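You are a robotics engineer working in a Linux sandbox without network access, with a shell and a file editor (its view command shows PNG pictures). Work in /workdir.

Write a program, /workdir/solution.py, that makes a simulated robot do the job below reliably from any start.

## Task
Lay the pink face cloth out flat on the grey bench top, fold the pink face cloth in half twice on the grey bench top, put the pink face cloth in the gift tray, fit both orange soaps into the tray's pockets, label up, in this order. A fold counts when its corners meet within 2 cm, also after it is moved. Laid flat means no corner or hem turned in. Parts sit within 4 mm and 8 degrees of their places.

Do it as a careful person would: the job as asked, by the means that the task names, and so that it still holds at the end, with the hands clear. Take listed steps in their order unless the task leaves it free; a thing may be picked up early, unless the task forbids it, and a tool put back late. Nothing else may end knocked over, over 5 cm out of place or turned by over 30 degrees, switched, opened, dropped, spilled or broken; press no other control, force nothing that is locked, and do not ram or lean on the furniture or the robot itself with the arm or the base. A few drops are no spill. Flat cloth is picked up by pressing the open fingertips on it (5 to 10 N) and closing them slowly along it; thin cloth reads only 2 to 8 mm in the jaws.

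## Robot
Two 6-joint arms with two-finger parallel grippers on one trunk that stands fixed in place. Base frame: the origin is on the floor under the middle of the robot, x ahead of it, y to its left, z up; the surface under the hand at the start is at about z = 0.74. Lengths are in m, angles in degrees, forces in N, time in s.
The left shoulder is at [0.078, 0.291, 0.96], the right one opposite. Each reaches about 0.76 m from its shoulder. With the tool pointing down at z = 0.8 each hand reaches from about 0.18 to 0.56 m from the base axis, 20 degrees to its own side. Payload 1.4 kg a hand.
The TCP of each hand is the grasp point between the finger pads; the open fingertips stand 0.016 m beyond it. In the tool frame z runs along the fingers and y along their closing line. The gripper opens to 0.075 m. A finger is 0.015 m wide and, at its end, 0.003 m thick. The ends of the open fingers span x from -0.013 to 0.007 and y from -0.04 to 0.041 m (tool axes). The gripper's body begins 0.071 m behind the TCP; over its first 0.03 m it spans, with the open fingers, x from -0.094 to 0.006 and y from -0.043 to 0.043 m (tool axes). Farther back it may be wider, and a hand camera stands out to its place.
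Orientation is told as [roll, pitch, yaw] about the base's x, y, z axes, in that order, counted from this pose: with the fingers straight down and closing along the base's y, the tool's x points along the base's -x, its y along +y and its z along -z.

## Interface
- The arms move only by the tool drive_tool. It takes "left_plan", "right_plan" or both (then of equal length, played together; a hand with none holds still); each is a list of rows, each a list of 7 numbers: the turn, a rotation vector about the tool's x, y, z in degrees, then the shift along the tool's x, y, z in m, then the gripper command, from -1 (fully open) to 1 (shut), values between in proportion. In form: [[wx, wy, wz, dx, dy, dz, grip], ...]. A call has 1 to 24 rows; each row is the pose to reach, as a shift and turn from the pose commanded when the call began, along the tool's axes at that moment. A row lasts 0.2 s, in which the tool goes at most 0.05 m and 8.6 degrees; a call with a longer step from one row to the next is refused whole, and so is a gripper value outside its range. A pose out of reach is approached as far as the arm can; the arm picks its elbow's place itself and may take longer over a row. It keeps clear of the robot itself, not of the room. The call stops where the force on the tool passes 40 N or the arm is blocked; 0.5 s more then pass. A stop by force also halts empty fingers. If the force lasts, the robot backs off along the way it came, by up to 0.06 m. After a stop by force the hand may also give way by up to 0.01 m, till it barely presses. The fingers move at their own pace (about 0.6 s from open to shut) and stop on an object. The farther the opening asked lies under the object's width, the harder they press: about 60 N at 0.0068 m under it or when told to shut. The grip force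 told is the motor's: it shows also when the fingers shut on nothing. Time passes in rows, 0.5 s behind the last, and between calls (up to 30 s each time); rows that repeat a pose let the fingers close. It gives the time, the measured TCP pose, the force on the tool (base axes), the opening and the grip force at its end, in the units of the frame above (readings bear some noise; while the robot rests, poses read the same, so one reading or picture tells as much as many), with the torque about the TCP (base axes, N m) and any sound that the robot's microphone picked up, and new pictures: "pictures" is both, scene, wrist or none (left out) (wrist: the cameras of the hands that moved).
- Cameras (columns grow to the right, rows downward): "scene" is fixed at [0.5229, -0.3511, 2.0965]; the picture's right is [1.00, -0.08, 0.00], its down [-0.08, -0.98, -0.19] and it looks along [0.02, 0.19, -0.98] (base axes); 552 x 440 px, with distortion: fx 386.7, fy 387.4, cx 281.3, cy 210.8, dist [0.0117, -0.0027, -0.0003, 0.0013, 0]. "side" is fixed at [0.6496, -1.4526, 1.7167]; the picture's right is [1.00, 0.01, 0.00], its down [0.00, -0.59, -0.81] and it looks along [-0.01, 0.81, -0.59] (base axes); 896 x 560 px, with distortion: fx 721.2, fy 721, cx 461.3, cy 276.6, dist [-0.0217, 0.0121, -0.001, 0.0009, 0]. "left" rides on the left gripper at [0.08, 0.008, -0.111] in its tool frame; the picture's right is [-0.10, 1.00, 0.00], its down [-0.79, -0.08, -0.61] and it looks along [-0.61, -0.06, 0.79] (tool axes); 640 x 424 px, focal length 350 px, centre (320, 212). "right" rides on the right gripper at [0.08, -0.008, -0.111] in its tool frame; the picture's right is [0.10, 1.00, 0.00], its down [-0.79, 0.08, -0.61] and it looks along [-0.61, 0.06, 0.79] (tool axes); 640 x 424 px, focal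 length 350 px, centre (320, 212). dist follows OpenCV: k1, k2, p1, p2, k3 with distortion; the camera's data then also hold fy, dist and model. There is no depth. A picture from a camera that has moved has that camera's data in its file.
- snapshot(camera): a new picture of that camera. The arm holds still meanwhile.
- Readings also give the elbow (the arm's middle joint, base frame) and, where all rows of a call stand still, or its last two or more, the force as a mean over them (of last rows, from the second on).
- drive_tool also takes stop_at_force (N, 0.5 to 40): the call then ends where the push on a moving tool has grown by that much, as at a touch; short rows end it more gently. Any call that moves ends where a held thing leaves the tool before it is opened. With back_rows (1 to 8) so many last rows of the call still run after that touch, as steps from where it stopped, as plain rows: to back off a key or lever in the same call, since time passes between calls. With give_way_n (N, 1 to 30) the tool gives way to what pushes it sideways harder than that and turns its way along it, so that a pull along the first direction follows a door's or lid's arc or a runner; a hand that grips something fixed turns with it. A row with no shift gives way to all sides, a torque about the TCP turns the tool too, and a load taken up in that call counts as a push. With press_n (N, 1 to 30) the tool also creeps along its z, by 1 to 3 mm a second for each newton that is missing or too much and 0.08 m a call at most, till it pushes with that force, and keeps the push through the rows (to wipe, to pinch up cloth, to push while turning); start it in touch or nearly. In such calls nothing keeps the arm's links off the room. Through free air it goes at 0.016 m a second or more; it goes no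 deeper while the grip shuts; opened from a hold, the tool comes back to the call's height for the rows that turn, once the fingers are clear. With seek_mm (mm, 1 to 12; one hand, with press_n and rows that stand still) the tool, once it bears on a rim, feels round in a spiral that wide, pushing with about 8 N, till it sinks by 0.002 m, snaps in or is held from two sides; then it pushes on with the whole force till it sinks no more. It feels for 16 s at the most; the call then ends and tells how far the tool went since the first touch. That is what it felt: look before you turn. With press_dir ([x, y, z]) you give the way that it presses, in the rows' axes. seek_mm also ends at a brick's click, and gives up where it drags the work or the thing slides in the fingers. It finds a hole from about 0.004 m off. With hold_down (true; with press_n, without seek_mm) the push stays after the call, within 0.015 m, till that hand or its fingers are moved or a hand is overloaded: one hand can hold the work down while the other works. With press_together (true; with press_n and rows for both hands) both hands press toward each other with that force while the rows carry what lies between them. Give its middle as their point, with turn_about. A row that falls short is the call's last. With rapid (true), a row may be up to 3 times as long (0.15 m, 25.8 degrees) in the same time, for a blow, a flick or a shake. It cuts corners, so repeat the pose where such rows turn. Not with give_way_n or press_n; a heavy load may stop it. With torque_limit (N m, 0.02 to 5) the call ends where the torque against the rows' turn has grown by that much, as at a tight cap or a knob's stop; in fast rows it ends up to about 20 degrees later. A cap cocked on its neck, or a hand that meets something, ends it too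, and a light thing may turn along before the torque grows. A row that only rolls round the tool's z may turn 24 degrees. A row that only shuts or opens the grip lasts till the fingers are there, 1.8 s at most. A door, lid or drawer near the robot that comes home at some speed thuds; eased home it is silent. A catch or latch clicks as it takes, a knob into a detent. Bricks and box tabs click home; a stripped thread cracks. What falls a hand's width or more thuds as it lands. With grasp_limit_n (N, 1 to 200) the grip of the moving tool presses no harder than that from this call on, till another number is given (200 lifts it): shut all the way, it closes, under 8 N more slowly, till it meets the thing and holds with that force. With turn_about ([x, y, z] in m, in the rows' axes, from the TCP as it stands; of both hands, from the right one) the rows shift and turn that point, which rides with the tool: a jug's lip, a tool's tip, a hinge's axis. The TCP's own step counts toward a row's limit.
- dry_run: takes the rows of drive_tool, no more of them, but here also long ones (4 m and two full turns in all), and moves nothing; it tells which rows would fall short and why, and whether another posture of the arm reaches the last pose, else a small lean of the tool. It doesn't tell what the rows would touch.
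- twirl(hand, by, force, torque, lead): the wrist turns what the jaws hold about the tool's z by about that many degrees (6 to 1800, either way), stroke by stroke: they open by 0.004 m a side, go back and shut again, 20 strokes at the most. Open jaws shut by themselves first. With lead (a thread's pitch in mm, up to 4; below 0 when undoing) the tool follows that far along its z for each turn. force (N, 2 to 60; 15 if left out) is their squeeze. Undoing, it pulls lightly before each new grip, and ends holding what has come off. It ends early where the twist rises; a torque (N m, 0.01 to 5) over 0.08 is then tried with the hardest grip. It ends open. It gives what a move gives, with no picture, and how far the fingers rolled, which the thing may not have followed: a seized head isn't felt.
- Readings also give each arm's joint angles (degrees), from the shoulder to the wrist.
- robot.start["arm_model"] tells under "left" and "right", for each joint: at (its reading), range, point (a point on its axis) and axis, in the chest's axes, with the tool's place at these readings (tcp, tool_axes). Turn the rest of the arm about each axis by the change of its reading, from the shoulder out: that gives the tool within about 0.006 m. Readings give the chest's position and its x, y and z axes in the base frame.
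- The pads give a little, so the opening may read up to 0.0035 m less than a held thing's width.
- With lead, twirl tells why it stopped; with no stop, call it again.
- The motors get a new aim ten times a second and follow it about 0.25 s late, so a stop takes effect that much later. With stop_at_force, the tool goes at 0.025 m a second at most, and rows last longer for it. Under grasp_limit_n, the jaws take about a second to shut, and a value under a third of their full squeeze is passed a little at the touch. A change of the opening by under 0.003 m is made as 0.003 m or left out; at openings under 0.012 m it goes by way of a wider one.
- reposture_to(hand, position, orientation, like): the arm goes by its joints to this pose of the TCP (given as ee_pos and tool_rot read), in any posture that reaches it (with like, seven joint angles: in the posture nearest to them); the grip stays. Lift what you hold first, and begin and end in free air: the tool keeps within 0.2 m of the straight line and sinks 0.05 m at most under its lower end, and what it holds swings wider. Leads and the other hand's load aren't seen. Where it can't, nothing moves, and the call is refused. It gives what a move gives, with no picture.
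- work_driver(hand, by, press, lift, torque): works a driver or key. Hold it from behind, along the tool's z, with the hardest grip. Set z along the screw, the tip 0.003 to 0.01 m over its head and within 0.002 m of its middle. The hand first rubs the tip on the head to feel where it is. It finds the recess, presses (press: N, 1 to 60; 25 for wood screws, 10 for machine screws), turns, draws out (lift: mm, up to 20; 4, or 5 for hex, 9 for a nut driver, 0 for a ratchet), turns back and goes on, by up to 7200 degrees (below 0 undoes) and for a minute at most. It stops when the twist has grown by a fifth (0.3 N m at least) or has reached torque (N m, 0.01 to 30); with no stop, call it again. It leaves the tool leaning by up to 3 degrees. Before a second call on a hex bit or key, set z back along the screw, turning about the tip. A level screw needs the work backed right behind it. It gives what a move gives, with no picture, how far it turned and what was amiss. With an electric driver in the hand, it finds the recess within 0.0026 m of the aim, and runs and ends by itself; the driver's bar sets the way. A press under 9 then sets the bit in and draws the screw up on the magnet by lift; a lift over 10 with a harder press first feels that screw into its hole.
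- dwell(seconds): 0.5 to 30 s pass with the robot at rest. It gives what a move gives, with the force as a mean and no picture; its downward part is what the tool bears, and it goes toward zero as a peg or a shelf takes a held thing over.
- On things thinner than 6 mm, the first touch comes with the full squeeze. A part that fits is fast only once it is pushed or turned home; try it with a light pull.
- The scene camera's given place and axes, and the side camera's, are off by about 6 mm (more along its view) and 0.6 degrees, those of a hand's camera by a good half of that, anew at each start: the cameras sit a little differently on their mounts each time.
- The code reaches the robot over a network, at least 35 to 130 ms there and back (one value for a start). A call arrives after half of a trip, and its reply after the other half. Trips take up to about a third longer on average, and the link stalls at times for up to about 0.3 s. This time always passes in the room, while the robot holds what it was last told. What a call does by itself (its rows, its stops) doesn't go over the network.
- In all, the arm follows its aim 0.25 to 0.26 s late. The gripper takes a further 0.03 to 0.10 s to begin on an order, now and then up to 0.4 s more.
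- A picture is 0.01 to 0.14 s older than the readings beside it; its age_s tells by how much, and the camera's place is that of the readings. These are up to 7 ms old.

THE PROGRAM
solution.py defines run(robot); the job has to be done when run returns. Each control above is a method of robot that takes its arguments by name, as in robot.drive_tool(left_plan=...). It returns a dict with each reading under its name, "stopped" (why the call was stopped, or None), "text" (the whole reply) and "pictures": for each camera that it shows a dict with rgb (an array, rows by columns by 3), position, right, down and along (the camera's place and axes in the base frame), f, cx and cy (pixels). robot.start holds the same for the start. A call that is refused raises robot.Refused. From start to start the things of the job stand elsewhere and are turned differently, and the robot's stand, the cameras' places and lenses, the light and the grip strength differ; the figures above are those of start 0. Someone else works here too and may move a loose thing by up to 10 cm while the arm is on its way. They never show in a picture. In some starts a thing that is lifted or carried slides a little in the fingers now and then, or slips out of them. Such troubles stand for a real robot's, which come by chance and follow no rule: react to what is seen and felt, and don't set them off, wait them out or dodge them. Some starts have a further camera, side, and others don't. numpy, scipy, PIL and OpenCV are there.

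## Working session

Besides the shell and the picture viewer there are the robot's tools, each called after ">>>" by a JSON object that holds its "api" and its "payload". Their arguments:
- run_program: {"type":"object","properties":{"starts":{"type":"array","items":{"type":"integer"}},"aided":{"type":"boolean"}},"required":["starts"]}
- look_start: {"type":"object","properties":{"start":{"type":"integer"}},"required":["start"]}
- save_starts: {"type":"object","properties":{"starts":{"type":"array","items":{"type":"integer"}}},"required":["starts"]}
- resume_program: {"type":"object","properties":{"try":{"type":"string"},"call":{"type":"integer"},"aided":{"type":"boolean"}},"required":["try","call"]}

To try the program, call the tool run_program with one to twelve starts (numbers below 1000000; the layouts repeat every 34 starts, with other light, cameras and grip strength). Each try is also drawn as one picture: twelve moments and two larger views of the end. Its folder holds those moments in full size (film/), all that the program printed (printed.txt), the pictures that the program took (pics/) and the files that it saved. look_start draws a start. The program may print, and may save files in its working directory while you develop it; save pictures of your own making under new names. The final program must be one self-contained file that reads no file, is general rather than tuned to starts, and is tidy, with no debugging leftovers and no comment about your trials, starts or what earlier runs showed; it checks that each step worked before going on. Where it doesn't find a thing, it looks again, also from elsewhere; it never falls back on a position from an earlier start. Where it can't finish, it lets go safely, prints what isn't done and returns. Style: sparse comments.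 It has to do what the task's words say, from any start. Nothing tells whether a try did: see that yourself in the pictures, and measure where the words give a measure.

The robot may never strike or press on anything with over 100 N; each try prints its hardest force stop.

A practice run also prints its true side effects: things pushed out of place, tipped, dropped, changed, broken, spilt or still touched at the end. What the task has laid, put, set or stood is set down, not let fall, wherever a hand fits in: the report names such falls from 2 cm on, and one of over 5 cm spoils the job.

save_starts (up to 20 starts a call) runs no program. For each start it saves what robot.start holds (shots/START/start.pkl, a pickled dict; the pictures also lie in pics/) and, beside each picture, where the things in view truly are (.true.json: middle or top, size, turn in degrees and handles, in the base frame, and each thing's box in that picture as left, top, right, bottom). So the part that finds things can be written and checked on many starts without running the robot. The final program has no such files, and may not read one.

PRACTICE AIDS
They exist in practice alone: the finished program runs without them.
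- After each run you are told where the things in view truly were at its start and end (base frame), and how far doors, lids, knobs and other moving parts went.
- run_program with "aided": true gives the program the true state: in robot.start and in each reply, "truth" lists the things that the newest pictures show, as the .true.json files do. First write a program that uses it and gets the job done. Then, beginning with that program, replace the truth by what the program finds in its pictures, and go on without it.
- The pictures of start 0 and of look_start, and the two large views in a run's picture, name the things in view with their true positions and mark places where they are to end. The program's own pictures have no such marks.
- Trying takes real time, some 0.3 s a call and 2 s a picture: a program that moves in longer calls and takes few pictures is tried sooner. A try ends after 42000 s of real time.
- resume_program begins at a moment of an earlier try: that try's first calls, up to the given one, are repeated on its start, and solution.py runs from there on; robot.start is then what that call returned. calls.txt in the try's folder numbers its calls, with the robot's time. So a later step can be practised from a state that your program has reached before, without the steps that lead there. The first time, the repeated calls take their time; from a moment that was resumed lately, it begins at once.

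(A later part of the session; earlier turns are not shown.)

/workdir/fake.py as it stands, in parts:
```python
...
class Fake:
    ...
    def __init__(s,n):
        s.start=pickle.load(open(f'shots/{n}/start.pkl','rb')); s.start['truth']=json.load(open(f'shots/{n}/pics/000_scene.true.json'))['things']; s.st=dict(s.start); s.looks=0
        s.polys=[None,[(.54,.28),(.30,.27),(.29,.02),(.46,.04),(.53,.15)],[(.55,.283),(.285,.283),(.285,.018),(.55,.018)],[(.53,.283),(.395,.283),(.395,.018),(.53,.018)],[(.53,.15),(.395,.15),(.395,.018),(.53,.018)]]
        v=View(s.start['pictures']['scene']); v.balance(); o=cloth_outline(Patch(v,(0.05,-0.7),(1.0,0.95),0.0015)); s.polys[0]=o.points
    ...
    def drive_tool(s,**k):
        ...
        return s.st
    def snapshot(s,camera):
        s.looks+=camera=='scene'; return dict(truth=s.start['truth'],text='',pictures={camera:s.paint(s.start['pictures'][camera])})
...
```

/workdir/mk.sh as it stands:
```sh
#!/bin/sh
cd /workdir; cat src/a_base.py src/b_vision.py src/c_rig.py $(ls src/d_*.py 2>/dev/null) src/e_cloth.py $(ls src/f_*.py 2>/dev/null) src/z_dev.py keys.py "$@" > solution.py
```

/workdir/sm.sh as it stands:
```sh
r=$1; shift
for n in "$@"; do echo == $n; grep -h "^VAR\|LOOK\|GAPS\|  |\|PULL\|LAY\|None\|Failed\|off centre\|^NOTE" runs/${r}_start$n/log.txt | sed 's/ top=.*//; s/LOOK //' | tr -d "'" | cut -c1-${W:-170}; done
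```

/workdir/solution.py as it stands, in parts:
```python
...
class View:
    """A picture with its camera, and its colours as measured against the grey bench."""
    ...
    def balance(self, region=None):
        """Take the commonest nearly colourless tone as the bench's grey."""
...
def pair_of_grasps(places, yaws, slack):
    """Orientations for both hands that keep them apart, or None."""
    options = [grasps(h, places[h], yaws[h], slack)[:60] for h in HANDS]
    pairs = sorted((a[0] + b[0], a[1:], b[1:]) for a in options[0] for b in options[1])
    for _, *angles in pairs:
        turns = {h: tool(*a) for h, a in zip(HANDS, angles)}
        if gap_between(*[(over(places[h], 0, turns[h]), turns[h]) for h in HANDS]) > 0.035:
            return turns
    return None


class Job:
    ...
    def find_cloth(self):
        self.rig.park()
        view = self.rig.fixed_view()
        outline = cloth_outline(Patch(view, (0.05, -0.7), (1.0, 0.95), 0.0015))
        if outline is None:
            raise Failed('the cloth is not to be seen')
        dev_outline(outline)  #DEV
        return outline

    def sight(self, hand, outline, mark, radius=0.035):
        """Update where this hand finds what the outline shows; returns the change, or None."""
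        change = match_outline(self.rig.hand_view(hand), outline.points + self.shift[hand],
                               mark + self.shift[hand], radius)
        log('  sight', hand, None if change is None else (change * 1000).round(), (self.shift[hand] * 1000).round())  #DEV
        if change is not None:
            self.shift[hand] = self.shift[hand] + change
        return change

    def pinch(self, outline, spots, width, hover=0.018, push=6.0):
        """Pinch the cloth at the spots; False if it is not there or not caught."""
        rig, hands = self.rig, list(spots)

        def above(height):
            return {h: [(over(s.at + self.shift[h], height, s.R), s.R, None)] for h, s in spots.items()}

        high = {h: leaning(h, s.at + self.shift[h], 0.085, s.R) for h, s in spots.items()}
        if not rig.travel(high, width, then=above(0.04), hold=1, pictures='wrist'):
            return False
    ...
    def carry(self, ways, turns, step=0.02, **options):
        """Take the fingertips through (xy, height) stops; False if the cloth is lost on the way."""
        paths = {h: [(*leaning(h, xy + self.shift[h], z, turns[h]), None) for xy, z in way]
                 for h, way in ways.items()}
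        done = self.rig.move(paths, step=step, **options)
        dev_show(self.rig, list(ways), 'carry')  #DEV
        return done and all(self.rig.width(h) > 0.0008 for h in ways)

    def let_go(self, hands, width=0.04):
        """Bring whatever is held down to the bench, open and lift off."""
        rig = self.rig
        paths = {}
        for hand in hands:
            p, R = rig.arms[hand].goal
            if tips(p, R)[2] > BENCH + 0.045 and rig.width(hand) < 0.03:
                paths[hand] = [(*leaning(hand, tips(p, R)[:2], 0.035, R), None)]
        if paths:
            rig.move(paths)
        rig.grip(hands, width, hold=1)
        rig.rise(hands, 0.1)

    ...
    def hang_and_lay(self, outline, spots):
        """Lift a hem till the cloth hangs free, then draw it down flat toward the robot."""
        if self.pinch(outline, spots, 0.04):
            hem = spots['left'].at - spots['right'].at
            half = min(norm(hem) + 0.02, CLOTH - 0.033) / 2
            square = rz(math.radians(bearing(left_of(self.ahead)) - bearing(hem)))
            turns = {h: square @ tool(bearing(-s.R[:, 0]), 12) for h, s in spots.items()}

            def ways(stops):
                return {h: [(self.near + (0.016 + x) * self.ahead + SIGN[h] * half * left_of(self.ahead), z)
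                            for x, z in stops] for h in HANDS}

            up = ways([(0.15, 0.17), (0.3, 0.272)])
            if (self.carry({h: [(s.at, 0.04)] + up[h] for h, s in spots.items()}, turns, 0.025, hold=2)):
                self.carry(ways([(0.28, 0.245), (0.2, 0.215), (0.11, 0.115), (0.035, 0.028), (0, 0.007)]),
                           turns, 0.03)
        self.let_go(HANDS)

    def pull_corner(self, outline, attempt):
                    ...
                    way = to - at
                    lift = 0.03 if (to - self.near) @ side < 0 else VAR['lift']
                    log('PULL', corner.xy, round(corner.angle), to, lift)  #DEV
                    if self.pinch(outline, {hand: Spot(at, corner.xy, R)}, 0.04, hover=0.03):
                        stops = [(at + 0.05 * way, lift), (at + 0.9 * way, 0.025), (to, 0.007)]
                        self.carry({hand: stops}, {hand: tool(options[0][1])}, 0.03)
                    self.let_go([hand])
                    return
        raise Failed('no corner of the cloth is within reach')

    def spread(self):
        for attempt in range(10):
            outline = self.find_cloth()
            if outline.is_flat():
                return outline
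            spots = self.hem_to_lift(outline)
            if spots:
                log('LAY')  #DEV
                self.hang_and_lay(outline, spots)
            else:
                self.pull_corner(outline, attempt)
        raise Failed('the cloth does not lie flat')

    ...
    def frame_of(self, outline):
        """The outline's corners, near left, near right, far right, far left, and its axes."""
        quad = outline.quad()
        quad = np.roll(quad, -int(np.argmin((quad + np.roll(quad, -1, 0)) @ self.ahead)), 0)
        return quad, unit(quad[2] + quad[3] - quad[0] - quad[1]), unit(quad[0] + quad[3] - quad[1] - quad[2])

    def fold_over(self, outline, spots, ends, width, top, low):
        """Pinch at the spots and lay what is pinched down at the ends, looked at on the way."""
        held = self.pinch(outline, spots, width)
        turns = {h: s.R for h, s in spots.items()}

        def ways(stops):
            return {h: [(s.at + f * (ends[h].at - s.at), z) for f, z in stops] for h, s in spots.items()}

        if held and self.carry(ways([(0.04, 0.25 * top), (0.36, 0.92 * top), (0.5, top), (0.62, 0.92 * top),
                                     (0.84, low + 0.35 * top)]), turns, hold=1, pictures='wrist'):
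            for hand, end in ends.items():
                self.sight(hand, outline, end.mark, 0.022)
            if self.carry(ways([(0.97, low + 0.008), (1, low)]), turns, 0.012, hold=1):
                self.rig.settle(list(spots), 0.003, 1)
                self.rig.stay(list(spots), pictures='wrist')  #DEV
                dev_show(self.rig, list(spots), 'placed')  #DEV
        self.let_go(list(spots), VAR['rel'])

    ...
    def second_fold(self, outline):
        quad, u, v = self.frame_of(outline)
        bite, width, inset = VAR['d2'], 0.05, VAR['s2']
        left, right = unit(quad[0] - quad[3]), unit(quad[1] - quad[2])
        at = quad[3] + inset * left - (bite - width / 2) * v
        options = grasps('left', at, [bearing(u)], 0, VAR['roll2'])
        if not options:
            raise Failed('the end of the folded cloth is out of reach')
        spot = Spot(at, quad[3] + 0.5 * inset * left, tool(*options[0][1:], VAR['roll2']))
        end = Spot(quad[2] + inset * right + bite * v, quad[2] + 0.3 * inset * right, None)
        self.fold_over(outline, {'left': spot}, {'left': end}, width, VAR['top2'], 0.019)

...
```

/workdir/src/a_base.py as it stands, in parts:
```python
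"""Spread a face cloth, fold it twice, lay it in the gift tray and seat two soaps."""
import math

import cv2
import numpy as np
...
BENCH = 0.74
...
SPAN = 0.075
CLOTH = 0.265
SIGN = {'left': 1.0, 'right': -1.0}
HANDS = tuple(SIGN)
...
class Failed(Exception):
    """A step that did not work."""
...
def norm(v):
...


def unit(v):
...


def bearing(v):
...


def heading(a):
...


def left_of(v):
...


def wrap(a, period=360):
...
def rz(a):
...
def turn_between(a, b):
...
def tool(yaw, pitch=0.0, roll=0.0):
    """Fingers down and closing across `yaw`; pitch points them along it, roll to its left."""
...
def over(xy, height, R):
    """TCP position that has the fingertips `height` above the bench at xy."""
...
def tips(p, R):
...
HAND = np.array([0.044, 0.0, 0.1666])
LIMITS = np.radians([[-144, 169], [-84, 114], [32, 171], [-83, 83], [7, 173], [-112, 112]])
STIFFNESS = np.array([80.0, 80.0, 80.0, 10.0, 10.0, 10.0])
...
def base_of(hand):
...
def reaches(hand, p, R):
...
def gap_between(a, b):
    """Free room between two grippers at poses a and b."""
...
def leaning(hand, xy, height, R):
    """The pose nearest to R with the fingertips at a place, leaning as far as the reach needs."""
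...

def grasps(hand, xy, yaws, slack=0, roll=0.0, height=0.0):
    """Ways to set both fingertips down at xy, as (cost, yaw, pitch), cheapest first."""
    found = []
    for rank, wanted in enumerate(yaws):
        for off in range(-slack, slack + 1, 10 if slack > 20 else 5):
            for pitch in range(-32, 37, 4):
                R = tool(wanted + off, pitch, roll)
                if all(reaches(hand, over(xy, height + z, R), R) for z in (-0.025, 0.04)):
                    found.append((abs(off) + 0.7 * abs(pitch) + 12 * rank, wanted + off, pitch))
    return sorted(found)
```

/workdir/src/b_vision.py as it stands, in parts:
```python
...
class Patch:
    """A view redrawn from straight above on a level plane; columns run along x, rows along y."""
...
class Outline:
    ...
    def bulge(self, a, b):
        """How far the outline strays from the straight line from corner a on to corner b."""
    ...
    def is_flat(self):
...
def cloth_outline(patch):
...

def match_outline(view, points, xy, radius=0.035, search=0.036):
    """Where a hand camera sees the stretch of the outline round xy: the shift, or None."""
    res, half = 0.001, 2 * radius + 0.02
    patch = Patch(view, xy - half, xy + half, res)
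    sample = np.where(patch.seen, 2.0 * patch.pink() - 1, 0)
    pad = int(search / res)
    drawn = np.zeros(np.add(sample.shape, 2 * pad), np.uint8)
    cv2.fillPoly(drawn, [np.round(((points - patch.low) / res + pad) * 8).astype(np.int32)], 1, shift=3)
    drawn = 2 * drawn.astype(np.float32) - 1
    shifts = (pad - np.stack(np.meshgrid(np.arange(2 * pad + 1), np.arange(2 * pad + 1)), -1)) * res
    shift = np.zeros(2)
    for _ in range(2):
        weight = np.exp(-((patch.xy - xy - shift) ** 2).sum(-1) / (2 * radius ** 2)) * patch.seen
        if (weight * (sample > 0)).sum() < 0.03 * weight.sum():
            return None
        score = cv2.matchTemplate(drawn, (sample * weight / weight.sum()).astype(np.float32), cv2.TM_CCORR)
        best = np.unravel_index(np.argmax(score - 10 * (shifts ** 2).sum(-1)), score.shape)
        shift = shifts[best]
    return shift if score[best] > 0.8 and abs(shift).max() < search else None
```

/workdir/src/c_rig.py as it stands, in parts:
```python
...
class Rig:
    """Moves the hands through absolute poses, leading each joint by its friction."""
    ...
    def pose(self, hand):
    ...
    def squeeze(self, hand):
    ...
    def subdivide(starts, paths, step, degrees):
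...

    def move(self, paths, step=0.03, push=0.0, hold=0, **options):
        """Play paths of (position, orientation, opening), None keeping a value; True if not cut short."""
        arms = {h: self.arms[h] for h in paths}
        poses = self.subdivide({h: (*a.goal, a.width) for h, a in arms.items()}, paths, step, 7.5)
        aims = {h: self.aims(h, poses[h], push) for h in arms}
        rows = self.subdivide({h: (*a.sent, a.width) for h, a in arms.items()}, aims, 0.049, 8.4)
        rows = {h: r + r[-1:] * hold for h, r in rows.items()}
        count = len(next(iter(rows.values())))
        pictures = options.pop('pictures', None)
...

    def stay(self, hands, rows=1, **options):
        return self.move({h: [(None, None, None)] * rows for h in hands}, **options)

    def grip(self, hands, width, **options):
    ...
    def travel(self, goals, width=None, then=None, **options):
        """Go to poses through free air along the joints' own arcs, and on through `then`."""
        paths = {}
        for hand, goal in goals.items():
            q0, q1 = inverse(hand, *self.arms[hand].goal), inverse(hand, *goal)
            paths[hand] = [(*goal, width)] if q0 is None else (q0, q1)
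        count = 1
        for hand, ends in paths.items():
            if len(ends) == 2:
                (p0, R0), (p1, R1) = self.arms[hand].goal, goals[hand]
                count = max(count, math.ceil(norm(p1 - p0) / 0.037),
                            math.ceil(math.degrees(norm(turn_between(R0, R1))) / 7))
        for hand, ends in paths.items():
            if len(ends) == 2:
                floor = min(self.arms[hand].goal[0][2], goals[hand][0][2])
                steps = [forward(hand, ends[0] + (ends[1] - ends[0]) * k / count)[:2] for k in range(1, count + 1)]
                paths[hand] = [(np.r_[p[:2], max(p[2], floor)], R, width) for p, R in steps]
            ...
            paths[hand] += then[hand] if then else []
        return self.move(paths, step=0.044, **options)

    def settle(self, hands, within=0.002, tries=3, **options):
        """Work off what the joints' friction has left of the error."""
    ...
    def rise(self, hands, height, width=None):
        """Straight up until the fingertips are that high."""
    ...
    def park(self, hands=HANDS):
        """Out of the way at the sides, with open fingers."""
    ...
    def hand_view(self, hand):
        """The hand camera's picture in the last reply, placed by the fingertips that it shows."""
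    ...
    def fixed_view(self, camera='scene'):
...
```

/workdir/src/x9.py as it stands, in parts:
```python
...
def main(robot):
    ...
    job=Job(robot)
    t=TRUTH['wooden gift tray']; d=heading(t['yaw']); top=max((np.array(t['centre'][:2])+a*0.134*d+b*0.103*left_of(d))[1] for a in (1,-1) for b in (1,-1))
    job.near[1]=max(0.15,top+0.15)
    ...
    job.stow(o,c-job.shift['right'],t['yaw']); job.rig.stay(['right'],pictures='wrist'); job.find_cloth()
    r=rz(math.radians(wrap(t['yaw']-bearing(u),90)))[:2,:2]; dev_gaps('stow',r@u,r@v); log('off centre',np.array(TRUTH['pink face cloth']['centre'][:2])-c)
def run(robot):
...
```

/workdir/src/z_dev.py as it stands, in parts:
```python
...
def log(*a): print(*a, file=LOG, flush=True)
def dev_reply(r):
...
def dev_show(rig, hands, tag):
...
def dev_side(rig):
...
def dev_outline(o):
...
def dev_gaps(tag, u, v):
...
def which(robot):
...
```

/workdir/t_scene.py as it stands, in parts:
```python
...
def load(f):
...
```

```bash
cd /workdir; python3 - <<'E'
import re
def sub(f,a,b,n=1):
    s=open(f).read(); assert a in s,(f,a); open(f,'w').write(s.replace(a,b) if n==0 else s.replace(a,b,n))
sub('src/a_base.py','import math\n','import math\nimport re\n')
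sub('src/a_base.py','[32, 171], [-83, 83]','[38, 171], [-82, 82]')
s=open('src/a_base.py').read(); i=s.index('def grasps(')
s=s[:i]+'''def grasps(hand, xy, wanted, slack=0):
    """Ways to set the fingertips down at xy, near one of the (yaw, roll) wanted: (cost, orientation)."""
    found = []
    margin = 0.012 * unit(np.asarray(xy) - base_of(hand)[:2])
    for rank, (yaw, roll) in enumerate(wanted):
        for off in range(-slack, slack + 1, 10 if slack > 20 else 5):
            for pitch in range(-32, 37, 4):
                R = tool(yaw + off, pitch, roll)
                if all(reaches(hand, over(xy + k * margin, z, R), R) for k, z in ((-0.5, -0.02), (1, 0), (1, 0.04))):
                    found.append((abs(off) + 0.7 * abs(pitch) + 12 * rank, R))
    return sorted(found, key=lambda f: f[0])


def across(direction):
    """Both ways of closing the fingers across a direction."""
    return [(bearing(direction), 0), (bearing(direction) + 180, 0)]


def along(inward, lean):
    """Both ways of closing the fingers along a direction, pointing into it by `lean`."""
    return [(bearing(inward) - 90, lean), (bearing(inward) + 90, -lean)]


def yaw_of(R):
    return bearing(R[:, 1]) - 90

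'''
open('src/a_base.py','w').write(s)
sub('src/b_vision.py','def match_outline(view, points, xy, radius=0.035, search=0.036):','def match_outline(view, points, xy, radius, search):')
sub('src/b_vision.py','half = 0.001, 2 * radius + 0.02','half = 0.001, 1.5 * radius + search')
sub('src/b_vision.py','''        weight = np.exp(-((patch.xy - xy - shift) ** 2).sum(-1) / (2 * radius ** 2)) * patch.seen
''','''        weight = np.exp(-((patch.xy - xy - shift) ** 2).sum(-1) / (2 * spread ** 2)) * patch.seen
''')
sub('src/b_vision.py','    for _ in range(2):\n        weight','    for spread in (max(radius, 0.8 * search), radius, radius):\n        weight')
sub('src/b_vision.py','score - 10 * (shifts ** 2).sum(-1)','score - 0.015 * (shifts ** 2).sum(-1) / search ** 2')
s=open('src/c_rig.py').read(); i=s.index('    def move('); j=s.index('    def stay(')
s=s[:i]+'''    def plans(self, rows):
        plans = {}
        for hand, poses in rows.items():
            p0, R0 = self.arms[hand].sent
            plans[hand + '_plan'] = [np.r_[np.degrees(turn_between(R0, R)), R0.T @ (p - p0),
                                           np.clip(round(1 - 2 * w / SPAN, 4), -1, 1)].tolist()
                                     for p, R, w in poses]
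        return plans

    def feasible(self, rows):
        sparse = {h: r[::-math.ceil(len(r) / 24)][::-1] for h, r in rows.items()}
        text = self.robot.dry_run(**self.plans(sparse))['text']
        if 'fall short' in text: log('  | DRY', text[:200])  #DEV
        return 'fall short' not in text

    def move(self, paths, step=0.03, push=0.0, hold=0, check=False, pictures=None, **options):
        """Play paths of (position, orientation, opening), None keeping a value; True if not cut short."""
        arms = {h: self.arms[h] for h in paths}
        sides = {h: a.side for h, a in arms.items()}
        poses = self.subdivide({h: (*a.goal, a.width) for h, a in arms.items()}, paths, step, 7.5)
        aims = {h: self.aims(h, poses[h], push) for h in arms}
        rows = self.subdivide({h: (*a.sent, a.width) for h, a in arms.items()}, aims, 0.049, 8.4)
        if check and not self.feasible(rows):
            for hand, arm in arms.items():
                arm.side = sides[hand]
            return False
        rows = {h: r + r[-1:] * hold for h, r in rows.items()}
        left = len(next(iter(rows.values())))
        while left:
            done = min(left, 24)
            extra = {'pictures': pictures} if pictures and done == left else {}
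            self.reply = self.robot.drive_tool(**self.plans({h: r[:done] for h, r in rows.items()}),
                                               **options, **extra)
            dev_reply(self.reply)  #DEV
            short = re.findall(r'out of reach.*?row (\\d+).*?short by ([\\d.]+) m', self.reply['text'])
            if short:
                done = min(int(row) for row, _ in short)
            for hand, arm in arms.items():
                *arm.sent, arm.width = rows[hand][done - 1]
                arm.adrift |= bool(short)
            if self.reply['stopped'] or any(float(by) > 0.003 for _, by in short):
                for hand, arm in arms.items():
                    arm.goal, arm.side = self.pose(hand), np.zeros(6)
                    if self.reply['stopped']:
                        arm.sent = arm.goal
                return False
            rows, left = {h: r[done:] for h, r in rows.items()}, left - done
        for hand, arm in arms.items():
            arm.goal = poses[hand][-1][:2]
        return True

'''+s[j:]
s=s.replace("return self.move(paths, step=0.044, **options)","return self.move(paths, step=0.044, check=True, **options)")
open('src/c_rig.py','w').write(s)
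E
cat > src/e_cloth.py <<'E'

# ---------------------------------------------------------------- the cloth

class Spot:
    """A pinch: the fingers close from round `start` to `at`; `mark` is the outline's point to steer by."""

    def __init__(self, at, mark, R, start=None):
        self.at, self.mark, self.R = at, mark, R
        self.start = at if start is None else start


def edge_spot(edge, inward, bite, width, R, mark):
    """One finger stays `bite` inside the edge while the other sweeps the edge up against it."""
    at = edge + bite * inward
    return Spot(at, mark, R, at - width / 2 * np.hypot(*R[:2, 1]) * inward)


def pair_of_grasps(places, wanted, slack):
    """Orientations for both hands that keep them apart, or None."""
    left, right = (grasps(h, places[h], wanted[h], slack)[:50] for h in HANDS)
    for _, *turns in sorted(((a[0] + b[0], a[1], b[1]) for a in left for b in right), key=lambda p: p[0]):
        if gap_between(*[(over(places[h], 0, R), R) for h, R in zip(HANDS, turns)]) > 0.04:
            return dict(zip(HANDS, turns))
    return None


def swing_of(point, centre, to):
    """How far the cloth turns, like a trailer, when it is dragged by a point; None if it would be pushed."""
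    angle = wrap(bearing(centre - point) - bearing(point - to))
    if abs(angle) > 100:
        return None
    return 2 * math.degrees(math.atan(math.tan(math.radians(angle / 2)) * math.exp(-norm(to - point) / 0.25))) - angle


class Job:
    def __init__(self, robot):
        self.rig = Rig(robot)
        self.shift = {h: np.zeros(2) for h in HANDS}
        self.sighted = set()
        self.tried = []
        self.near = np.array([0.29, 0.15])
        self.ahead = np.array([1.0, 0.0])

    def place(self, x, y):
        """A point of the work area, counted from the middle of its near side."""
        return self.near + x * self.ahead + y * left_of(self.ahead)

    def find_cloth(self):
        self.rig.park()
        view = self.rig.fixed_view()
        outline = cloth_outline(Patch(view, (0.05, -0.7), (1.0, 0.95), 0.0015))
        if outline is None:
            raise Failed('the cloth is not to be seen')
        dev_outline(outline)  #DEV
        return outline

    def sight(self, hand, outline, mark, radius=0.035, search=0.04):
        """Update where this hand finds what the outline shows; returns the change, or None."""
        change = match_outline(self.rig.hand_view(hand), outline.points + self.shift[hand],
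                               mark + self.shift[hand], radius, search if hand in self.sighted else 0.06)
        log('  sight', hand, None if change is None else (change * 1000).round(), (self.shift[hand] * 1000).round())  #DEV
        if change is not None:
            self.shift[hand] = self.shift[hand] + change
            self.sighted.add(hand)
            for other in set(HANDS) - self.sighted:
                self.shift[other] = 0.7 * self.shift[hand]
        return change

    def hover(self, outline, spots, width, height):
        """Bring the open fingers over the spots as the hands' own cameras see them."""
        rig = self.rig

        def above(z):
            return {h: [(*leaning(h, s.start + self.shift[h], z + width / 2 * abs(s.R[2, 1]), s.R), None)]
                    for h, s in spots.items()}

        high = {h: path[0][:2] for h, path in above(height + 0.055).items()}
        if not rig.travel(high, width, then=above(height + 0.022), hold=1, pictures='wrist'):
            return False
        for look in range(3):
            changes = [self.sight(h, outline, s.mark) for h, s in spots.items()]
            if any(c is None for c in changes):
                return False
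            if look and max(map(norm, changes)) < 0.008:
                break
            if not rig.move(above(height), step=0.012, hold=1, check=True):
                return False
            rig.settle(list(spots), 0.003, 2)
            rig.stay(list(spots), pictures='wrist')
        return True

    def pinch(self, outline, spots, width, hover=0.018, push=6.0, depth=0.002):
        """Pinch the cloth at the spots; False if it is not there or not caught."""
        rig, hands = self.rig, list(spots)
        if not self.hover(outline, spots, width, hover):
            return False

        def closing(hand, shares):
            spot, path = spots[hand], []
            for share in shares:
                xy = spot.at + share * (spot.start - spot.at) + self.shift[hand]
                z = max(share * width / 2 * abs(spot.R[2, 1]) + 0.001, depth) - 0.002 * (1 - share)
                path.append((*leaning(hand, xy, z, spot.R), share * width))
            return path

        if not rig.move({h: closing(h, [1]) for h in hands}, step=0.008):
            return False
        dev_show(rig, hands, 'touch')  #DEV
        VAR['k'] += 1; var = VAR['pinches'][VAR['k'] % len(VAR['pinches'])]
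        shares = {'B': [1, 0], 'C': [1, 0], 'D': [1, 0.85, 0.7, 0.55, 0.4, 0.2, 0], 'E': [1, 0.85, 0.7, 0.55, 0.4, 0.2, 0], 'F': [1, 0.7, 0.35, 0]}[var]
        limit = 50 if var in 'CE' else 200
        if not rig.move({h: closing(h, shares) for h in hands}, push=push, hold=4, grasp_limit_n=limit):
            rig.move({h: closing(h, [0]) for h in hands}, push=push, hold=2)
        dev_show(rig, hands, 'pinch' + var)  #DEV
        for fix in (250 - limit, limit):
            slack = [h for h in hands if rig.squeeze(h) < 20 and rig.width(h) > 0.001]
            if slack:
                rig.move({h: closing(h, [0]) for h in slack}, push=push, hold=4, grasp_limit_n=fix)
                dev_show(rig, slack, 'fix%d' % fix)  #DEV
        slack = [h for h in hands if rig.squeeze(h) < 20 and rig.width(h) > 0.001]
        if slack:
            rig.move({h: closing(h, [0.4, 0]) for h in slack}, push=push, hold=3)
            dev_show(rig, slack, 'regrip')  #DEV
        return all(rig.width(h) > 0.001 for h in hands)

    def carry(self, ways, turns, step=0.02, **options):
        """Take the fingertips through (xy, height) stops; False if the cloth is lost on the way."""
        paths = {h: [(*leaning(h, xy + self.shift[h], z, turns[h]), None) for xy, z in way]
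                 for h, way in ways.items()}
        done = self.rig.move(paths, step=step, check=True, **options)
        dev_show(self.rig, list(ways), 'carry')  #DEV
        return done and all(self.rig.width(h) > 0.0008 for h in ways)

    def let_go(self, hands, width=0.045):
        """Bring whatever is held down to the bench, open and lift off."""
        rig = self.rig
        paths = {}
        for hand in hands:
            p, R = rig.arms[hand].goal
            if tips(p, R)[2] > BENCH + 0.045 and 0.0008 < rig.width(hand) < 0.02:
                paths[hand] = [(*leaning(hand, tips(p, R)[:2], 0.035, R), None)]
        if paths:
            rig.move(paths)
        rig.grip(hands, width, hold=1)
        rig.rise(hands, 0.1)

    # Spreading

    def staleness(self, xy):
        return sum(norm(xy - old) < 0.03 for old in self.tried[-8:])

    def hems(self, outline):
        """Pairs of corners that may be the ends of one hem, the likeliest first."""
        corners, found = outline.corners, []
        for i, a in enumerate(corners):
            for b in (corners[(i + k) % len(corners)] for k in (1, 2, 3)[:len(corners) - 1]):
                length = norm(b.xy - a.xy)
                doubt = (abs(length - CLOTH) + outline.bulge(a, b)
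                         + 0.002 * (max(a.angle - 100, 0) + max(b.angle - 100, 0)))
                if doubt < 0.065 and length < CLOTH + 0.02:
                    doubt += 0.1 * ((a.xy + b.xy) / 2 - outline.centre) @ self.ahead
                    found.append((doubt + 0.006 * (self.staleness(a.xy) + self.staleness(b.xy)), a, b))
        return [f[1:] for f in sorted(found, key=lambda f: f[0])]

    def hem_spots(self, a, b):
        """Where both hands can take a hem by its ends, or None."""
        sideways = unit(a.xy - b.xy) @ left_of(self.ahead)
        if abs(sideways) < 0.55:
            return None
        ends = dict(zip(HANDS, (a, b) if sideways > 0 else (b, a)))
        places = {h: c.xy + 0.02 * c.inward for h, c in ends.items()}
        turns = pair_of_grasps({h: places[h] + self.shift[h] for h in HANDS},
                               {h: across(c.inward) for h, c in ends.items()}, 40)
        return turns and {h: Spot(places[h], ends[h].xy, turns[h]) for h in HANDS}

    def hang_and_lay(self, outline, spots):
        """Lift a hem till the cloth hangs free, then draw it down flat toward the robot."""
        self.tried += [s.mark for s in spots.values()]
        if self.pinch(outline, spots, 0.044):
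            hem = spots['left'].at - spots['right'].at
            half = min(norm(hem) + 0.02, CLOTH - 0.034) / 2
            square = wrap(bearing(left_of(self.ahead)) - bearing(hem))
            turns = {h: tool(yaw_of(s.R) + square, 12) for h, s in spots.items()}

            def ways(stops):
                return {h: [(self.place(0.016 + x, SIGN[h] * half), z) for x, z in stops] for h in HANDS}

            up = ways([(0.15, 0.18), (0.27, VAR['hang'])])
            if self.carry({h: [(s.at, 0.04)] + up[h] for h, s in spots.items()}, turns, 0.025, hold=3):
                dev_side(self.rig)  #DEV
                self.carry(ways([(0.27, 0.275), (0.25, 0.258), (0.19, 0.222), (0.1, 0.12), (0.03, 0.035), (0, 0.007)]),
                           turns, VAR['laystep'])
        self.let_go(HANDS)

    def drags_to_bring(self, outline, a, b):
        """Drags by either end of a hem, costed by how well it then lies for both hands."""
        drags = []
        for corner, other, sign in ((a, b, 1), (b, a, -1)):
            for x in np.arange(0.01, 0.26, 0.03):
                for y in np.arange(-0.13, 0.2, 0.03):
                    to = self.place(x, y)
                    swing = swing_of(corner.xy, outline.centre, to)
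                    if swing is not None and norm(to - corner.xy) > 0.05:
                        end = to + rz(math.radians(swing))[:2, :2] @ (other.xy - corner.xy)
                        cost = (norm(to - self.place(0.04, 0.13 * sign)) ** 2
                                + norm(end - self.place(0.04, -0.13 * sign)) ** 2
                                + 20 * min((end - self.near) @ self.ahead + 0.02, 0) ** 2)
                        drags.append((cost + 0.01 * self.staleness(corner.xy), corner, to))
        return drags

    def drags_to_open(self, outline):
        """Long outward drags, by the corners that look most like the cloth's own."""
        drags = []
        for corner in outline.corners:
            for x, y, cost in ((0.02, 0.12, 0), (0.03, -0.12, 15), (0.24, 0.17, 30), (0.2, -0.1, 40)):
                to = self.place(x, y)
                way = to - corner.xy
                if swing_of(corner.xy, outline.centre, to) is not None and norm(way) > 0.08:
                    cost += (2 * max(corner.angle - 100, 0) + 30 * unit(way) @ unit(outline.centre - corner.xy)
                             + 200 * max(0.15 - norm(way), 0) + 20 * self.staleness(corner.xy))
                    drags.append((cost, corner, to))
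        return drags

    def drag(self, outline, drags):
        """Carry out the cheapest drag that a hand can reach; False if there is none."""
        options = {}
        for _, corner, to in sorted(drags, key=lambda d: d[0]):
            at = corner.xy + 0.02 * corner.inward
            if corner not in options:
                options[corner] = [(*o, h) for h in HANDS
                                   for o in grasps(h, at + self.shift[h], across(corner.inward), 60)[:1]]
            usable = [o for o in options[corner] if norm(to - base_of(o[2])[:2]) < 0.62]
            if usable:
                _, R, hand = min(usable, key=lambda o: o[0])
                self.tried.append(corner.xy)
                log('PULL', hand, corner.xy, round(corner.angle), to)  #DEV
                if self.pinch(outline, {hand: Spot(at, corner.xy, R)}, 0.044, hover=0.028):
                    way, azimuth = to - corner.xy, bearing(to - base_of(hand)[:2])
                    yaw = wrap(yaw_of(R) - azimuth) + swing_of(corner.xy, outline.centre, to)
                    stops = [(at + 0.15 * way, VAR['lift']), (at + 0.9 * way, 0.025), (at + way, 0.007)]
                    self.carry({hand: stops[:1]}, {hand: R}, 0.03) and \
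                        self.carry({hand: stops[1:]}, {hand: tool(azimuth + np.clip(yaw, -95, 95))}, 0.03)
                self.let_go([hand])
                return True
        return False

    def spread(self):
        for attempt in range(VAR['attempts']):
            outline = self.find_cloth()
            if outline.is_flat() and self.near_corners(outline):
                return outline
            hems = self.hems(outline)
            log('  hems', [(a.xy.round(2), b.xy.round(2)) for a, b in hems])  #DEV
            spots = next(filter(None, (self.hem_spots(*hem) for hem in hems[:2])), None)
            if spots:
                log('LAY')  #DEV
                self.hang_and_lay(outline, spots)
            elif not (hems and self.drag(outline, self.drags_to_bring(outline, *hems[0]))
                      or self.drag(outline, self.drags_to_open(outline))):
                raise Failed('no corner of the cloth is within reach')
        raise Failed('the cloth does not lie flat')

    # Folding

    def frame_of(self, outline):
        """The outline's corners, near left, near right, far right, far left, and its axes."""
        quad = outline.quad()
        quad = np.roll(quad, -int(np.argmin((quad + np.roll(quad, -1, 0)) @ self.ahead)), 0)
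        return quad, unit(quad[2] + quad[3] - quad[0] - quad[1]), unit(quad[0] + quad[3] - quad[1] - quad[2])

    def fold_over(self, outline, spots, ends, width, top, low):
        """Pinch at the spots and lay what is pinched down at the ends, looked at on the way."""
        held = self.pinch(outline, spots, width, depth=0.002 if len(spots) == 2 else 0.004)
        turns = {h: end.R for h, end in ends.items()}

        def ways(stops):
            return {h: [(s.at + f * (ends[h].at - s.at), z) for f, z in stops] for h, s in spots.items()}

        if held and self.carry(ways([(0.03, 0.25 * top), (0.34, 0.92 * top), (0.5, top), (0.62, 0.92 * top),
                                     (0.84, low + 0.35 * top)]), turns, hold=1, pictures='wrist'):
            for hand, end in ends.items():
                self.sight(hand, outline, end.mark, 0.022, 0.03)
            if self.carry(ways([(0.97, low + 0.008), (1, low)]), turns, 0.012, hold=1):
                self.rig.settle(list(spots), 0.003, 1)
                self.rig.stay(list(spots), pictures='wrist')  #DEV
                dev_show(self.rig, list(spots), 'placed')  #DEV
        self.let_go(list(spots), 0.05)

    def near_corners(self, outline):
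        """The pinches for the first fold, if the flat cloth lies well for it."""
        quad, u, v = self.frame_of(outline)
        if norm((quad[0] + quad[1]) / 2 - self.near) > 0.05 or u @ self.ahead < 0.96:
            return None
        bite = VAR['d1']
        edges = {h: c - SIGN[h] * 0.016 * v for h, c in zip(HANDS, quad)}
        wanted = dict(zip(HANDS, ([way] for way in along(u, VAR['lean1']))))
        turns = pair_of_grasps({h: edges[h] + self.shift[h] for h in HANDS}, wanted, 10)
        return turns and {h: edge_spot(edges[h], u, bite, 0.04, turns[h], c) for h, c in zip(HANDS, quad)}

    def first_fold(self, outline):
        quad, u, v = self.frame_of(outline)
        spots = self.near_corners(outline)
        ends = {h: Spot(c + (0.009 - VAR['d1']) * u + (0.006 - SIGN[h] * 0.016) * v, c, tool(yaw_of(spots[h].R)))
                for h, c in zip(HANDS, quad[:1:-1])}
        self.fold_over(outline, spots, ends, 0.04, 0.095, 0.011)

    def second_fold(self, outline):
        quad, u, v = self.frame_of(outline)
        bite, width, inset = VAR['d2'], 0.05, VAR['s2']
        left, right = unit(quad[0] - quad[3]), unit(quad[1] - quad[2])
        edge = quad[2] + inset * right
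        options = grasps('left', edge + self.shift['left'], along(v, VAR['lean2'])[:1])
        if not options:
            raise Failed('the end of the folded cloth is out of reach')
        spot = edge_spot(edge, v, bite, width, options[0][1], quad[2] + 0.5 * inset * right)
        end = Spot(quad[3] + inset * left - (bite - 0.003) * v, quad[3] + 0.3 * inset * left, tool(bearing(u)))
        self.fold_over(outline, {'left': spot}, {'left': end}, width, 0.085, 0.019)

    def stow(self, outline, centre, yaw):
        """Hang the packet from its crease and draw it over the rim into the tray."""
        quad, u, v = self.frame_of(outline)
        bite, width, lean = VAR['d3'], 0.06, VAR['lean3']
        edge = (quad[1] + quad[2]) / 2
        options = grasps('right', edge + 0.02 * v + self.shift['right'], along(v, lean)[:1], 5)
        if not options:
            raise Failed('the folded cloth is out of reach')
        R = options[0][1]
        spot = edge_spot(edge, v, bite, width, R, edge + 0.03 * u)
        azimuth = bearing(centre - base_of('right')[:2])
        trail = heading(azimuth + 35 + wrap(yaw - azimuth - 35, 90))
        Q = tool(bearing(trail) - 90, 0, lean)
        end = centre - ((quad.mean(0) - spot.at) @ v) * trail
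        if self.pinch(outline, {'right': spot}, width, hover=0.022, depth=0.012):
            self.rig.stay(['right'], pictures='wrist')  #DEV
            up = [(spot.at, 0.04), (spot.at + 0.01 * v, 0.1), (spot.at - 0.02 * v, 0.165)]
            self.carry({'right': up}, {'right': R}, 0.02, pictures='wrist')
            dev_side(self.rig)  #DEV
            self.carry({'right': [(end + 0.15 * trail, 0.16)]}, {'right': Q}, 0.025, hold=2)
            self.carry({'right': [(end + x * trail, z) for x, z in ((0.145, 0.125), (0.1, 0.1), (0.05, 0.065))]},
                       {'right': Q}, 0.015, pictures='wrist')
            dev_side(self.rig)  #DEV
            self.carry({'right': [(end + x * trail, z) for x, z in ((0.015, 0.035), (0, 0.024))]},
                       {'right': Q}, 0.012, pictures='wrist')
        self.let_go(['right'], 0.05)

E
cat > src/x10.py <<'E'
STARTS=[2,3,12,19,22,26,5,9,10,8,4,33]
def main(robot):
    dev_reply(robot.start); n=which(robot); i=STARTS.index(n) if n in STARTS else 0
    VAR.update(k=i, pinches='BCDEF', attempts=7, lift=[0.03,0.07][i%2], hang=[0.30,0.32][i//6], laystep=[0.022,0.04][i//2%2], d1=[0.02,0.026][i//3%2], lean1=7,
               d2=[0.03,0.036][i%2], s2=[0.045,0.065][i//2%2], lean2=[10,16][i//4%2],
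               d3=[0.035,0.045][i//2%2], lean3=[20,32][i%2])
    log('VAR',VAR)
    job=Job(robot)
    t=TRUTH['wooden gift tray']; d=heading(t['yaw']); top=max((np.array(t['centre'][:2])+a*0.134*d+b*0.103*left_of(d))[1] for a in (1,-1) for b in (1,-1))
    job.near[1]=max(0.135,top+0.155)
    o=job.spread(); q,u,v=job.frame_of(o); VAR['pinches']='DE'
    job.first_fold(o); o=job.find_cloth(); dev_gaps('fold1',u,v)
    if o.area>0.68*CLOTH**2: return
    job.second_fold(o); o=job.find_cloth(); dev_gaps('fold2',u,v)
    if o.area>0.34*CLOTH**2: return
    t=TRUTH['gift tray']; c=np.array(t['top'][:2])
    job.stow(o,c-0.5*job.shift['right'],t['yaw']); job.rig.stay(['right'],pictures='wrist'); job.find_cloth()
    a=bearing(c-base_of('right')[:2]); w=heading(a+35+wrap(t['yaw']-a-35,90)); dev_gaps('stow',-left_of(w),w); log('off centre',np.array(TRUTH['pink face cloth']['centre'][:2])-c)
def run(robot):
    try: main(robot)
    except Exception: log('  | EXC',traceback.format_exc()[-500:])
E
python3 - <<'E'
s=open('/workdir/fake.py').read()
s=s.replace("    def snapshot(","    def dry_run(s,**k):\n        assert all(len(v)<=24 for v in k.values()); return dict(text='every row is in reach')\n    def snapshot(")
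s=s.replace("[(.53,.15),(.395,.15),(.395,.018),(.53,.018)]]","[(.53,.283),(.395,.283),(.395,.15),(.53,.15)]]")
open('/workdir/fake.py','w').write(s)
E
./mk.sh src/x10.py; for n in 4 9 3; do python3 fake.py $n; grep -v "sight\|touch\|^VAR" log.txt | cut -c1-140 | sed 's/ open=.*//;s/ e=.*rot/ rot/;s/ F=.*//' | head -$((n==4?40:4)); tail -3 log.txt | cut -c1-200; done; grep -rh "would fall short" runs/*/log.txt | head -2 | cut -c1-300
```

```text
4 132.20000000000002
LOOK t=3/0 area=0.51 angles=[114, 133, 108, 102]
  hems []
PULL left [0.506 0.251] 108 [0.31  0.255]
  pinchC  t=14 l p=[0.522 0.249 0.736] rot=[ 0. -2. -3.]
  carry   t=15 l p=[0.502 0.248 0.786] rot=[ 0. -4. -3.]
  carry   t=17 l p=[0.336 0.252 0.763] rot=[-0. -0. 12.]
LOOK t=22/0 area=0.79 angles=[128, 84, 88, 80]
  hems [(array([0.29, 0.27]), array([0.28, 0.02])), (array([0.54, 0.28]), array([0.29, 0.27]))]
LAY
  pinchD  t=36 l p=[0.311 0.254 0.749] rot=[ -1.  -0. -44.]
  pinchD  t=36 r p=[0.293 0.024 0.74 ] rot=[-1. -6. 42.]
  carry   t=41 l p=[0.573 0.25  1.072] rot=[ 19. -34. -49.]
  carry   t=41 r p=[0.569 0.01  1.071] rot=[-15. -52.  53.]
  carry   t=44 l p=[0.309 0.249 0.762] rot=[ -0. -12. -42.]
  carry   t=44 r p=[0.307 0.015 0.763] rot=[ -0. -12.  45.]
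LOOK t=52/1 area=1.03 angles=[92, 93, 90, 91]
  pinchE  t=63 l p=[0.298 0.266 0.749] rot=[  4.  -1. -90.]
  pinchE  t=63 r p=[0.299 0.016 0.74 ] rot=[ -4. -10.  89.]
  carry   t=67 l p=[0.501 0.271 0.8  ] rot=[ -0.  -0. -90.]
  carry   t=67 r p=[0.498 0.034 0.799] rot=[-13. -10.  90.]
  carry   t=68 l p=[0.533 0.274 0.766] rot=[ -0.  -0. -90.]
  carry   t=68 r p=[0.529 0.034 0.765] rot=[-16. -12.  90.]
  placed  t=69 l p=[0.533 0.274 0.766] rot=[ -0.  -0. -90.]
  placed  t=69 r p=[0.529 0.034 0.765] rot=[-16. -12.  90.]
LOOK t=77/1 area=0.53 angles=[93, 92, 94, 92]
GAPS fold1 1-0:[-122, 5] 2-3:[-159, -6] 0-3:[-62, 124] 1-2:[-25, 135] z [2, 6, 3, 3] max 225
  pinchD  t=89 l p=[0.448 0.05  0.738] rot=[ 11. -13.  -0.]
  carry   t=93 l p=[0.464 0.226 0.805] rot=[-0. -0. -0.]
  carry   t=94 l p=[0.464 0.256 0.774] rot=[-0.  0. -0.]
  placed  t=95 l p=[0.464 0.256 0.774] rot=[-0.  0. -0.]
LOOK t=100/1 area=0.27 angles=[94, 92, 93, 91]
GAPS fold2 1-0:[-122, 5] 2-3:[-159, -6] 0-3:[-62, 124] 1-2:[-25, 135] z [2, 6, 3, 3] max 225
  pinchE  t=114 r p=[0.43  0.162 0.721] rot=[ 13. -23.   4.]
  carry   t=118 r p=[0.45  0.167 0.918] rot=[ 23. -31.  -1.]
  carry   t=122 r p=[ 0.554 -0.185  0.914] rot=[ 20.   0. -79.]
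  carry   t=125 r p=[ 0.456 -0.204  0.821] rot=[ 20.   0. -79.]
  carry   t=126 r p=[ 0.407 -0.213  0.779] rot=[ 20.   0. -79.]
LOOK t=132/2 area=0.27 angles=[94, 92, 93, 91]
GAPS stow 1-0:[-28, -119] 2-3:[-24, -157] 0-3:[-134, -37] 1-2:[-137, 1] z [2, 6, 3, 3] max 225
off centre [0.187 0.416]
LOOK t=132/2 area=0.27 angles=[94, 92, 93, 91] open=0.48 top=0.793 oc=[[0.624, 0.242, 0.742], [0.502, 0.247, 0.746], [0.527, 0.112, 0.743], [0.686, 0.118, 0.743]]
GAPS stow 1-0:[-28, -119] 2-3:[-24, -157] 0-3:[-134, -37] 1-2:[-137, 1] z [2, 6, 3, 3] max 225
off centre [0.187 0.416]
9 160.40000000000003
LOOK t=2/0 area=0.40 angles=[106, 130, 104, 141]
  hems []
PULL left [0.458 0.408] 104 [0.31  0.359]
  pinchE  t=13 l p=[0.472 0.412 0.735] rot=[ 0.  2. 13.]
  File "<string>", line 901, in spread
Failed: the cloth does not lie flat

3 136.80000000000004
LOOK t=4/0 area=0.37 angles=[101, 112, 96, 114]
  hems [(array([0.49, 0.2 ]), array([0.72, 0.13]))]
PULL left [0.488 0.197] 96 [0.3   0.275]
  pinchD  t=16 l p=[0.498 0.211 0.737] rot=[ 1.  1. 20.]
LOOK t=137/1 area=0.26 angles=[85, 95, 97, 91] open=0.36 top=0.791 oc=[[0.583, 0.229, 0.743], [0.484, 0.196, 0.745], [0.522, 0.184, 0.76], [0.68, 0.132, 0.744]]
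GAPS stow 1-0:[-45, -94] 2-3:[-147, -78] 0-3:[-137, -2] 1-2:[-35, -19] z [3, 5, 20, 4] max 206
off centre [0.112 0.399]
B left 0.5 -135 left hand would fall short: row 1, 2, 3 (row 1: joint 6 at its end (1 is at the shoulder); short by 0.041 m and 39.0 degrees; no clear posture reaches the last pose from here)
B left 0.5 -90 left hand would fall short: row 3 (row 3: joint 6 at its end (1 is at the shoulder); short by 0.23 m and 1.0 degrees; no clear posture reaches the last pose from here)
```

```bash
cd /workdir; cat > t2.py <<'E'
import pickle,json,sys
exec(open('solution.py').read())
class Stop(Exception): pass
for n in range(34):
    s=pickle.load(open(f'shots/{n}/start.pkl','rb')); T={t['name']:t for t in json.load(open(f'shots/{n}/pics/000_scene.true.json'))['things']}
    class R: start=s
    job=Job(R); t=T.get('wooden gift tray')
    if t:
        d=heading(t['yaw']); top=max((np.array(t['centre'][:2])+a*0.134*d+b*0.103*left_of(d))[1] for a in (1,-1) for b in (1,-1)); job.near[1]=max(0.135,top+0.155)
    v=View(s['pictures']['scene']); v.balance(); o=cloth_outline(Patch(v,(0.05,-0.7),(1.0,0.95),0.0015))
    oc=np.array(T['pink face cloth']['own_corners'])[:,:2]
    job.find_cloth=lambda:o; VAR.update(attempts=1,lift=.03); out=[]
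    def pinch(o,spots,*a,**k):
        for h,p in spots.items(): d=np.linalg.norm(oc-p.mark,axis=1); out.append((h,int(d.argmin()),round(d.min()*1000)))
        raise Stop
    job.pinch=pinch; L=[]; log=lambda *a:L.append(a)
    try: job.spread()
    except (Stop,Failed) as e: print(n,job.near.round(2),out,len(L[0][1]),L[-1][2:],e)
E
python3 t2.py
```

```text
0 [0.29 0.14] [('left', 1, 15)] 0 (array([0.506, 0.21 ]), 99, array([0.31 , 0.255])) 
1 [0.29 0.14] [('left', 1, 12)] 0 (array([0.408, 0.19 ]), 99, array([0.31 , 0.255])) 
2 [0.29 0.14] [('left', 1, 24)] 1 (array([0.584, 0.335]), 96, array([0.3  , 0.155])) 
3 [0.29 0.14] [('left', 1, 5)] 1 (array([0.488, 0.199]), 96, array([0.3  , 0.275])) 
4 [0.29 0.14] [('left', 1, 10)] 0 (array([0.511, 0.242]), 100, array([0.31 , 0.255])) 
5 [0.29 0.14] [('left', 1, 13)] 0 (array([0.479, 0.404]), 99, array([0.31 , 0.255])) 
6 [0.29 0.14] [('left', 1, 10)] 1 (array([0.43 , 0.259]), 96, array([0.3  , 0.185])) 
7 [0.29 0.14] [('left', 1, 10)] 0 (array([0.475, 0.213]), 96, array([0.31 , 0.255])) 
8 [0.29 0.14] [('left', 1, 22)] 0 (array([0.448, 0.219]), 87, array([0.31 , 0.255])) 
9 [0.29 0.24] [('left', 1, 11)] 0 (array([0.465, 0.407]), 98, array([0.31 , 0.359])) 
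10 [0.29 0.14] [('left', 1, 13)] 0 (array([0.496, 0.463]), 96, array([0.31 , 0.255])) 
11 [0.29 0.14] [('left', 1, 6)] 0 (array([0.464, 0.248]), 95, array([0.31 , 0.255])) 
12 [0.29 0.14] [('left', 1, 17)] 0 (array([0.465, 0.308]), 95, array([0.31 , 0.255])) 
13 [0.29 0.14] [('left', 1, 8)] 0 (array([0.497, 0.327]), 98, array([0.31 , 0.255])) 
14 [0.29 0.14] [('left', 1, 5)] 0 (array([0.518, 0.252]), 95, array([0.31 , 0.255])) 
15 [0.29 0.17] [('left', 2, 5)] 0 (array([0.472, 0.277]), 94, array([0.31 , 0.289])) 
16 [0.29 0.14] [('left', 1, 14)] 0 (array([0.457, 0.199]), 98, array([0.31 , 0.255])) 
17 [0.29 0.14] [('left', 1, 6)] 1 (array([0.472, 0.181]), 98, array([0.3  , 0.275])) 
18 [0.29 0.45] [('left', 3, 29)] 1 (array([0.368, 0.687]), 102, array([0.48 , 0.355])) 
19 [0.29 0.14] [('left', 1, 3)] 0 (array([0.468, 0.441]), 96, array([0.31 , 0.255])) 
20 [0.29 0.14] [('left', 1, 8)] 0 (array([0.452, 0.28 ]), 91, array([0.31 , 0.255])) 
21 [0.29 0.14] [('left', 1, 12)] 0 (array([0.449, 0.317]), 92, array([0.31 , 0.255])) 
22 [0.29 0.14] [('left', 3, 42)] 1 (array([0.682, 0.203]), 100, array([0.48 , 0.005])) 
23 [0.29 0.14] [('left', 1, 22)] 0 (array([0.525, 0.216]), 95, array([0.31 , 0.255])) 
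24 [0.29 0.16] [('left', 1, 18)] 0 (array([0.448, 0.251]), 94, array([0.31 , 0.281])) 
25 [0.29 0.14] [('left', 1, 8)] 0 (array([0.52 , 0.271]), 98, array([0.31 , 0.255])) 
26 [0.29 0.14] [('left', 3, 30)] 1 (array([0.672, 0.148]), 99, array([0.54 , 0.005])) 
27 [0.29 0.14] [('left', 1, 6)] 0 (array([0.467, 0.21 ]), 97, array([0.31 , 0.255])) 
28 [0.29 0.14] [('left', 1, 24)] 1 (array([0.507, 0.383]), 102, array([0.3  , 0.125])) 
29 [0.29 0.14] [('left', 1, 21)] 0 (array([0.442, 0.219]), 98, array([0.31 , 0.255])) 
30 [0.29 0.14] [('left', 1, 5)] 0 (array([0.442, 0.277]), 96, array([0.31 , 0.255])) 
31 [0.29 0.17] [('left', 2, 50)] 0 (array([0.542, 0.346]), 85, array([0.31, 0.29])) 
32 [0.29 0.14] [('left', 2, 18)] 0 (array([0.407, 0.221]), 97, array([0.32 , 0.015])) 
33 [0.29 0.14] [('left', 1, 11)] 0 (array([0.428, 0.252]), 96, array([0.31 , 0.255])) 
```

```bash
cd /workdir; python3 - <<'E'
def sub(f,a,b,n=1):
    s=open(f).read(); assert a in s,(f,a); open(f,'w').write(s.replace(a,b) if n==0 else s.replace(a,b,n))
sub('src/e_cloth.py',"hems = self.hems(outline)\n","hems = self.hems(outline) if outline.area > 0.52 * CLOTH ** 2 else []\n")
sub('src/e_cloth.py',"""                    cost += (2 * max(corner.angle - 100, 0) + 30 * unit(way) @ unit(outline.centre - corner.xy)
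                             + 200 * max(0.15 - norm(way), 0) + 20 * self.staleness(corner.xy))""","""                    cost += (2 * max(corner.angle - 100, 0) + 20 * self.staleness(corner.xy)
                             + (20 * unit(way) - 200 * max(norm(way) - 0.05, 0) * self.ahead) @ corner.inward
                             + 100 * max(0.15 - norm(way), 0))""")
E
./mk.sh src/x10.py; sed -i 's/len(L\[0\]\[1\]),//' t2.py; python3 t2.py | grep -v "'left', 1," 
```

```text
0 [0.29 0.14] [('left', 2, 9)] (array([0.555, 0.139]), 71, array([0.31 , 0.255])) 
7 [0.29 0.14] [('left', 2, 10)] (array([0.531, 0.15 ]), 64, array([0.31 , 0.255])) 
8 [0.29 0.14] [('left', 2, 25)] (array([0.509, 0.139]), 74, array([0.31 , 0.255])) 
11 [0.29 0.14] [('left', 2, 6)] (array([0.511, 0.163]), 77, array([0.31 , 0.255])) 
23 [0.29 0.14] [('left', 2, 26)] (array([0.578, 0.132]), 84, array([0.31 , 0.255])) 
27 [0.29 0.14] [('left', 2, 7)] (array([0.523, 0.142]), 67, array([0.31 , 0.255])) 
32 [0.29 0.14] [('left', 2, 18)] (array([0.407, 0.221]), 97, array([0.32 , 0.015])) 
33 [0.29 0.14] [('left', 2, 9)] (array([0.476, 0.184]), 55, array([0.31 , 0.255])) 
```

```bash
cd /workdir; python3 - <<'E'
def sub(f,a,b,n=1):
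    s=open(f).read(); assert a in s,(f,a); open(f,'w').write(s.replace(a,b) if n==0 else s.replace(a,b,n))
sub('src/e_cloth.py',"""                             + (20 * unit(way) - 200 * max(norm(way) - 0.05, 0) * self.ahead) @ corner.inward
""","""                             + 20 * unit(way) @ corner.inward + 250 * (corner.xy - outline.centre) @ self.ahead
""")
E
./mk.sh src/x10.py; python3 t2.py | grep -v "'left', 1," 
```

```text
(no output)
```

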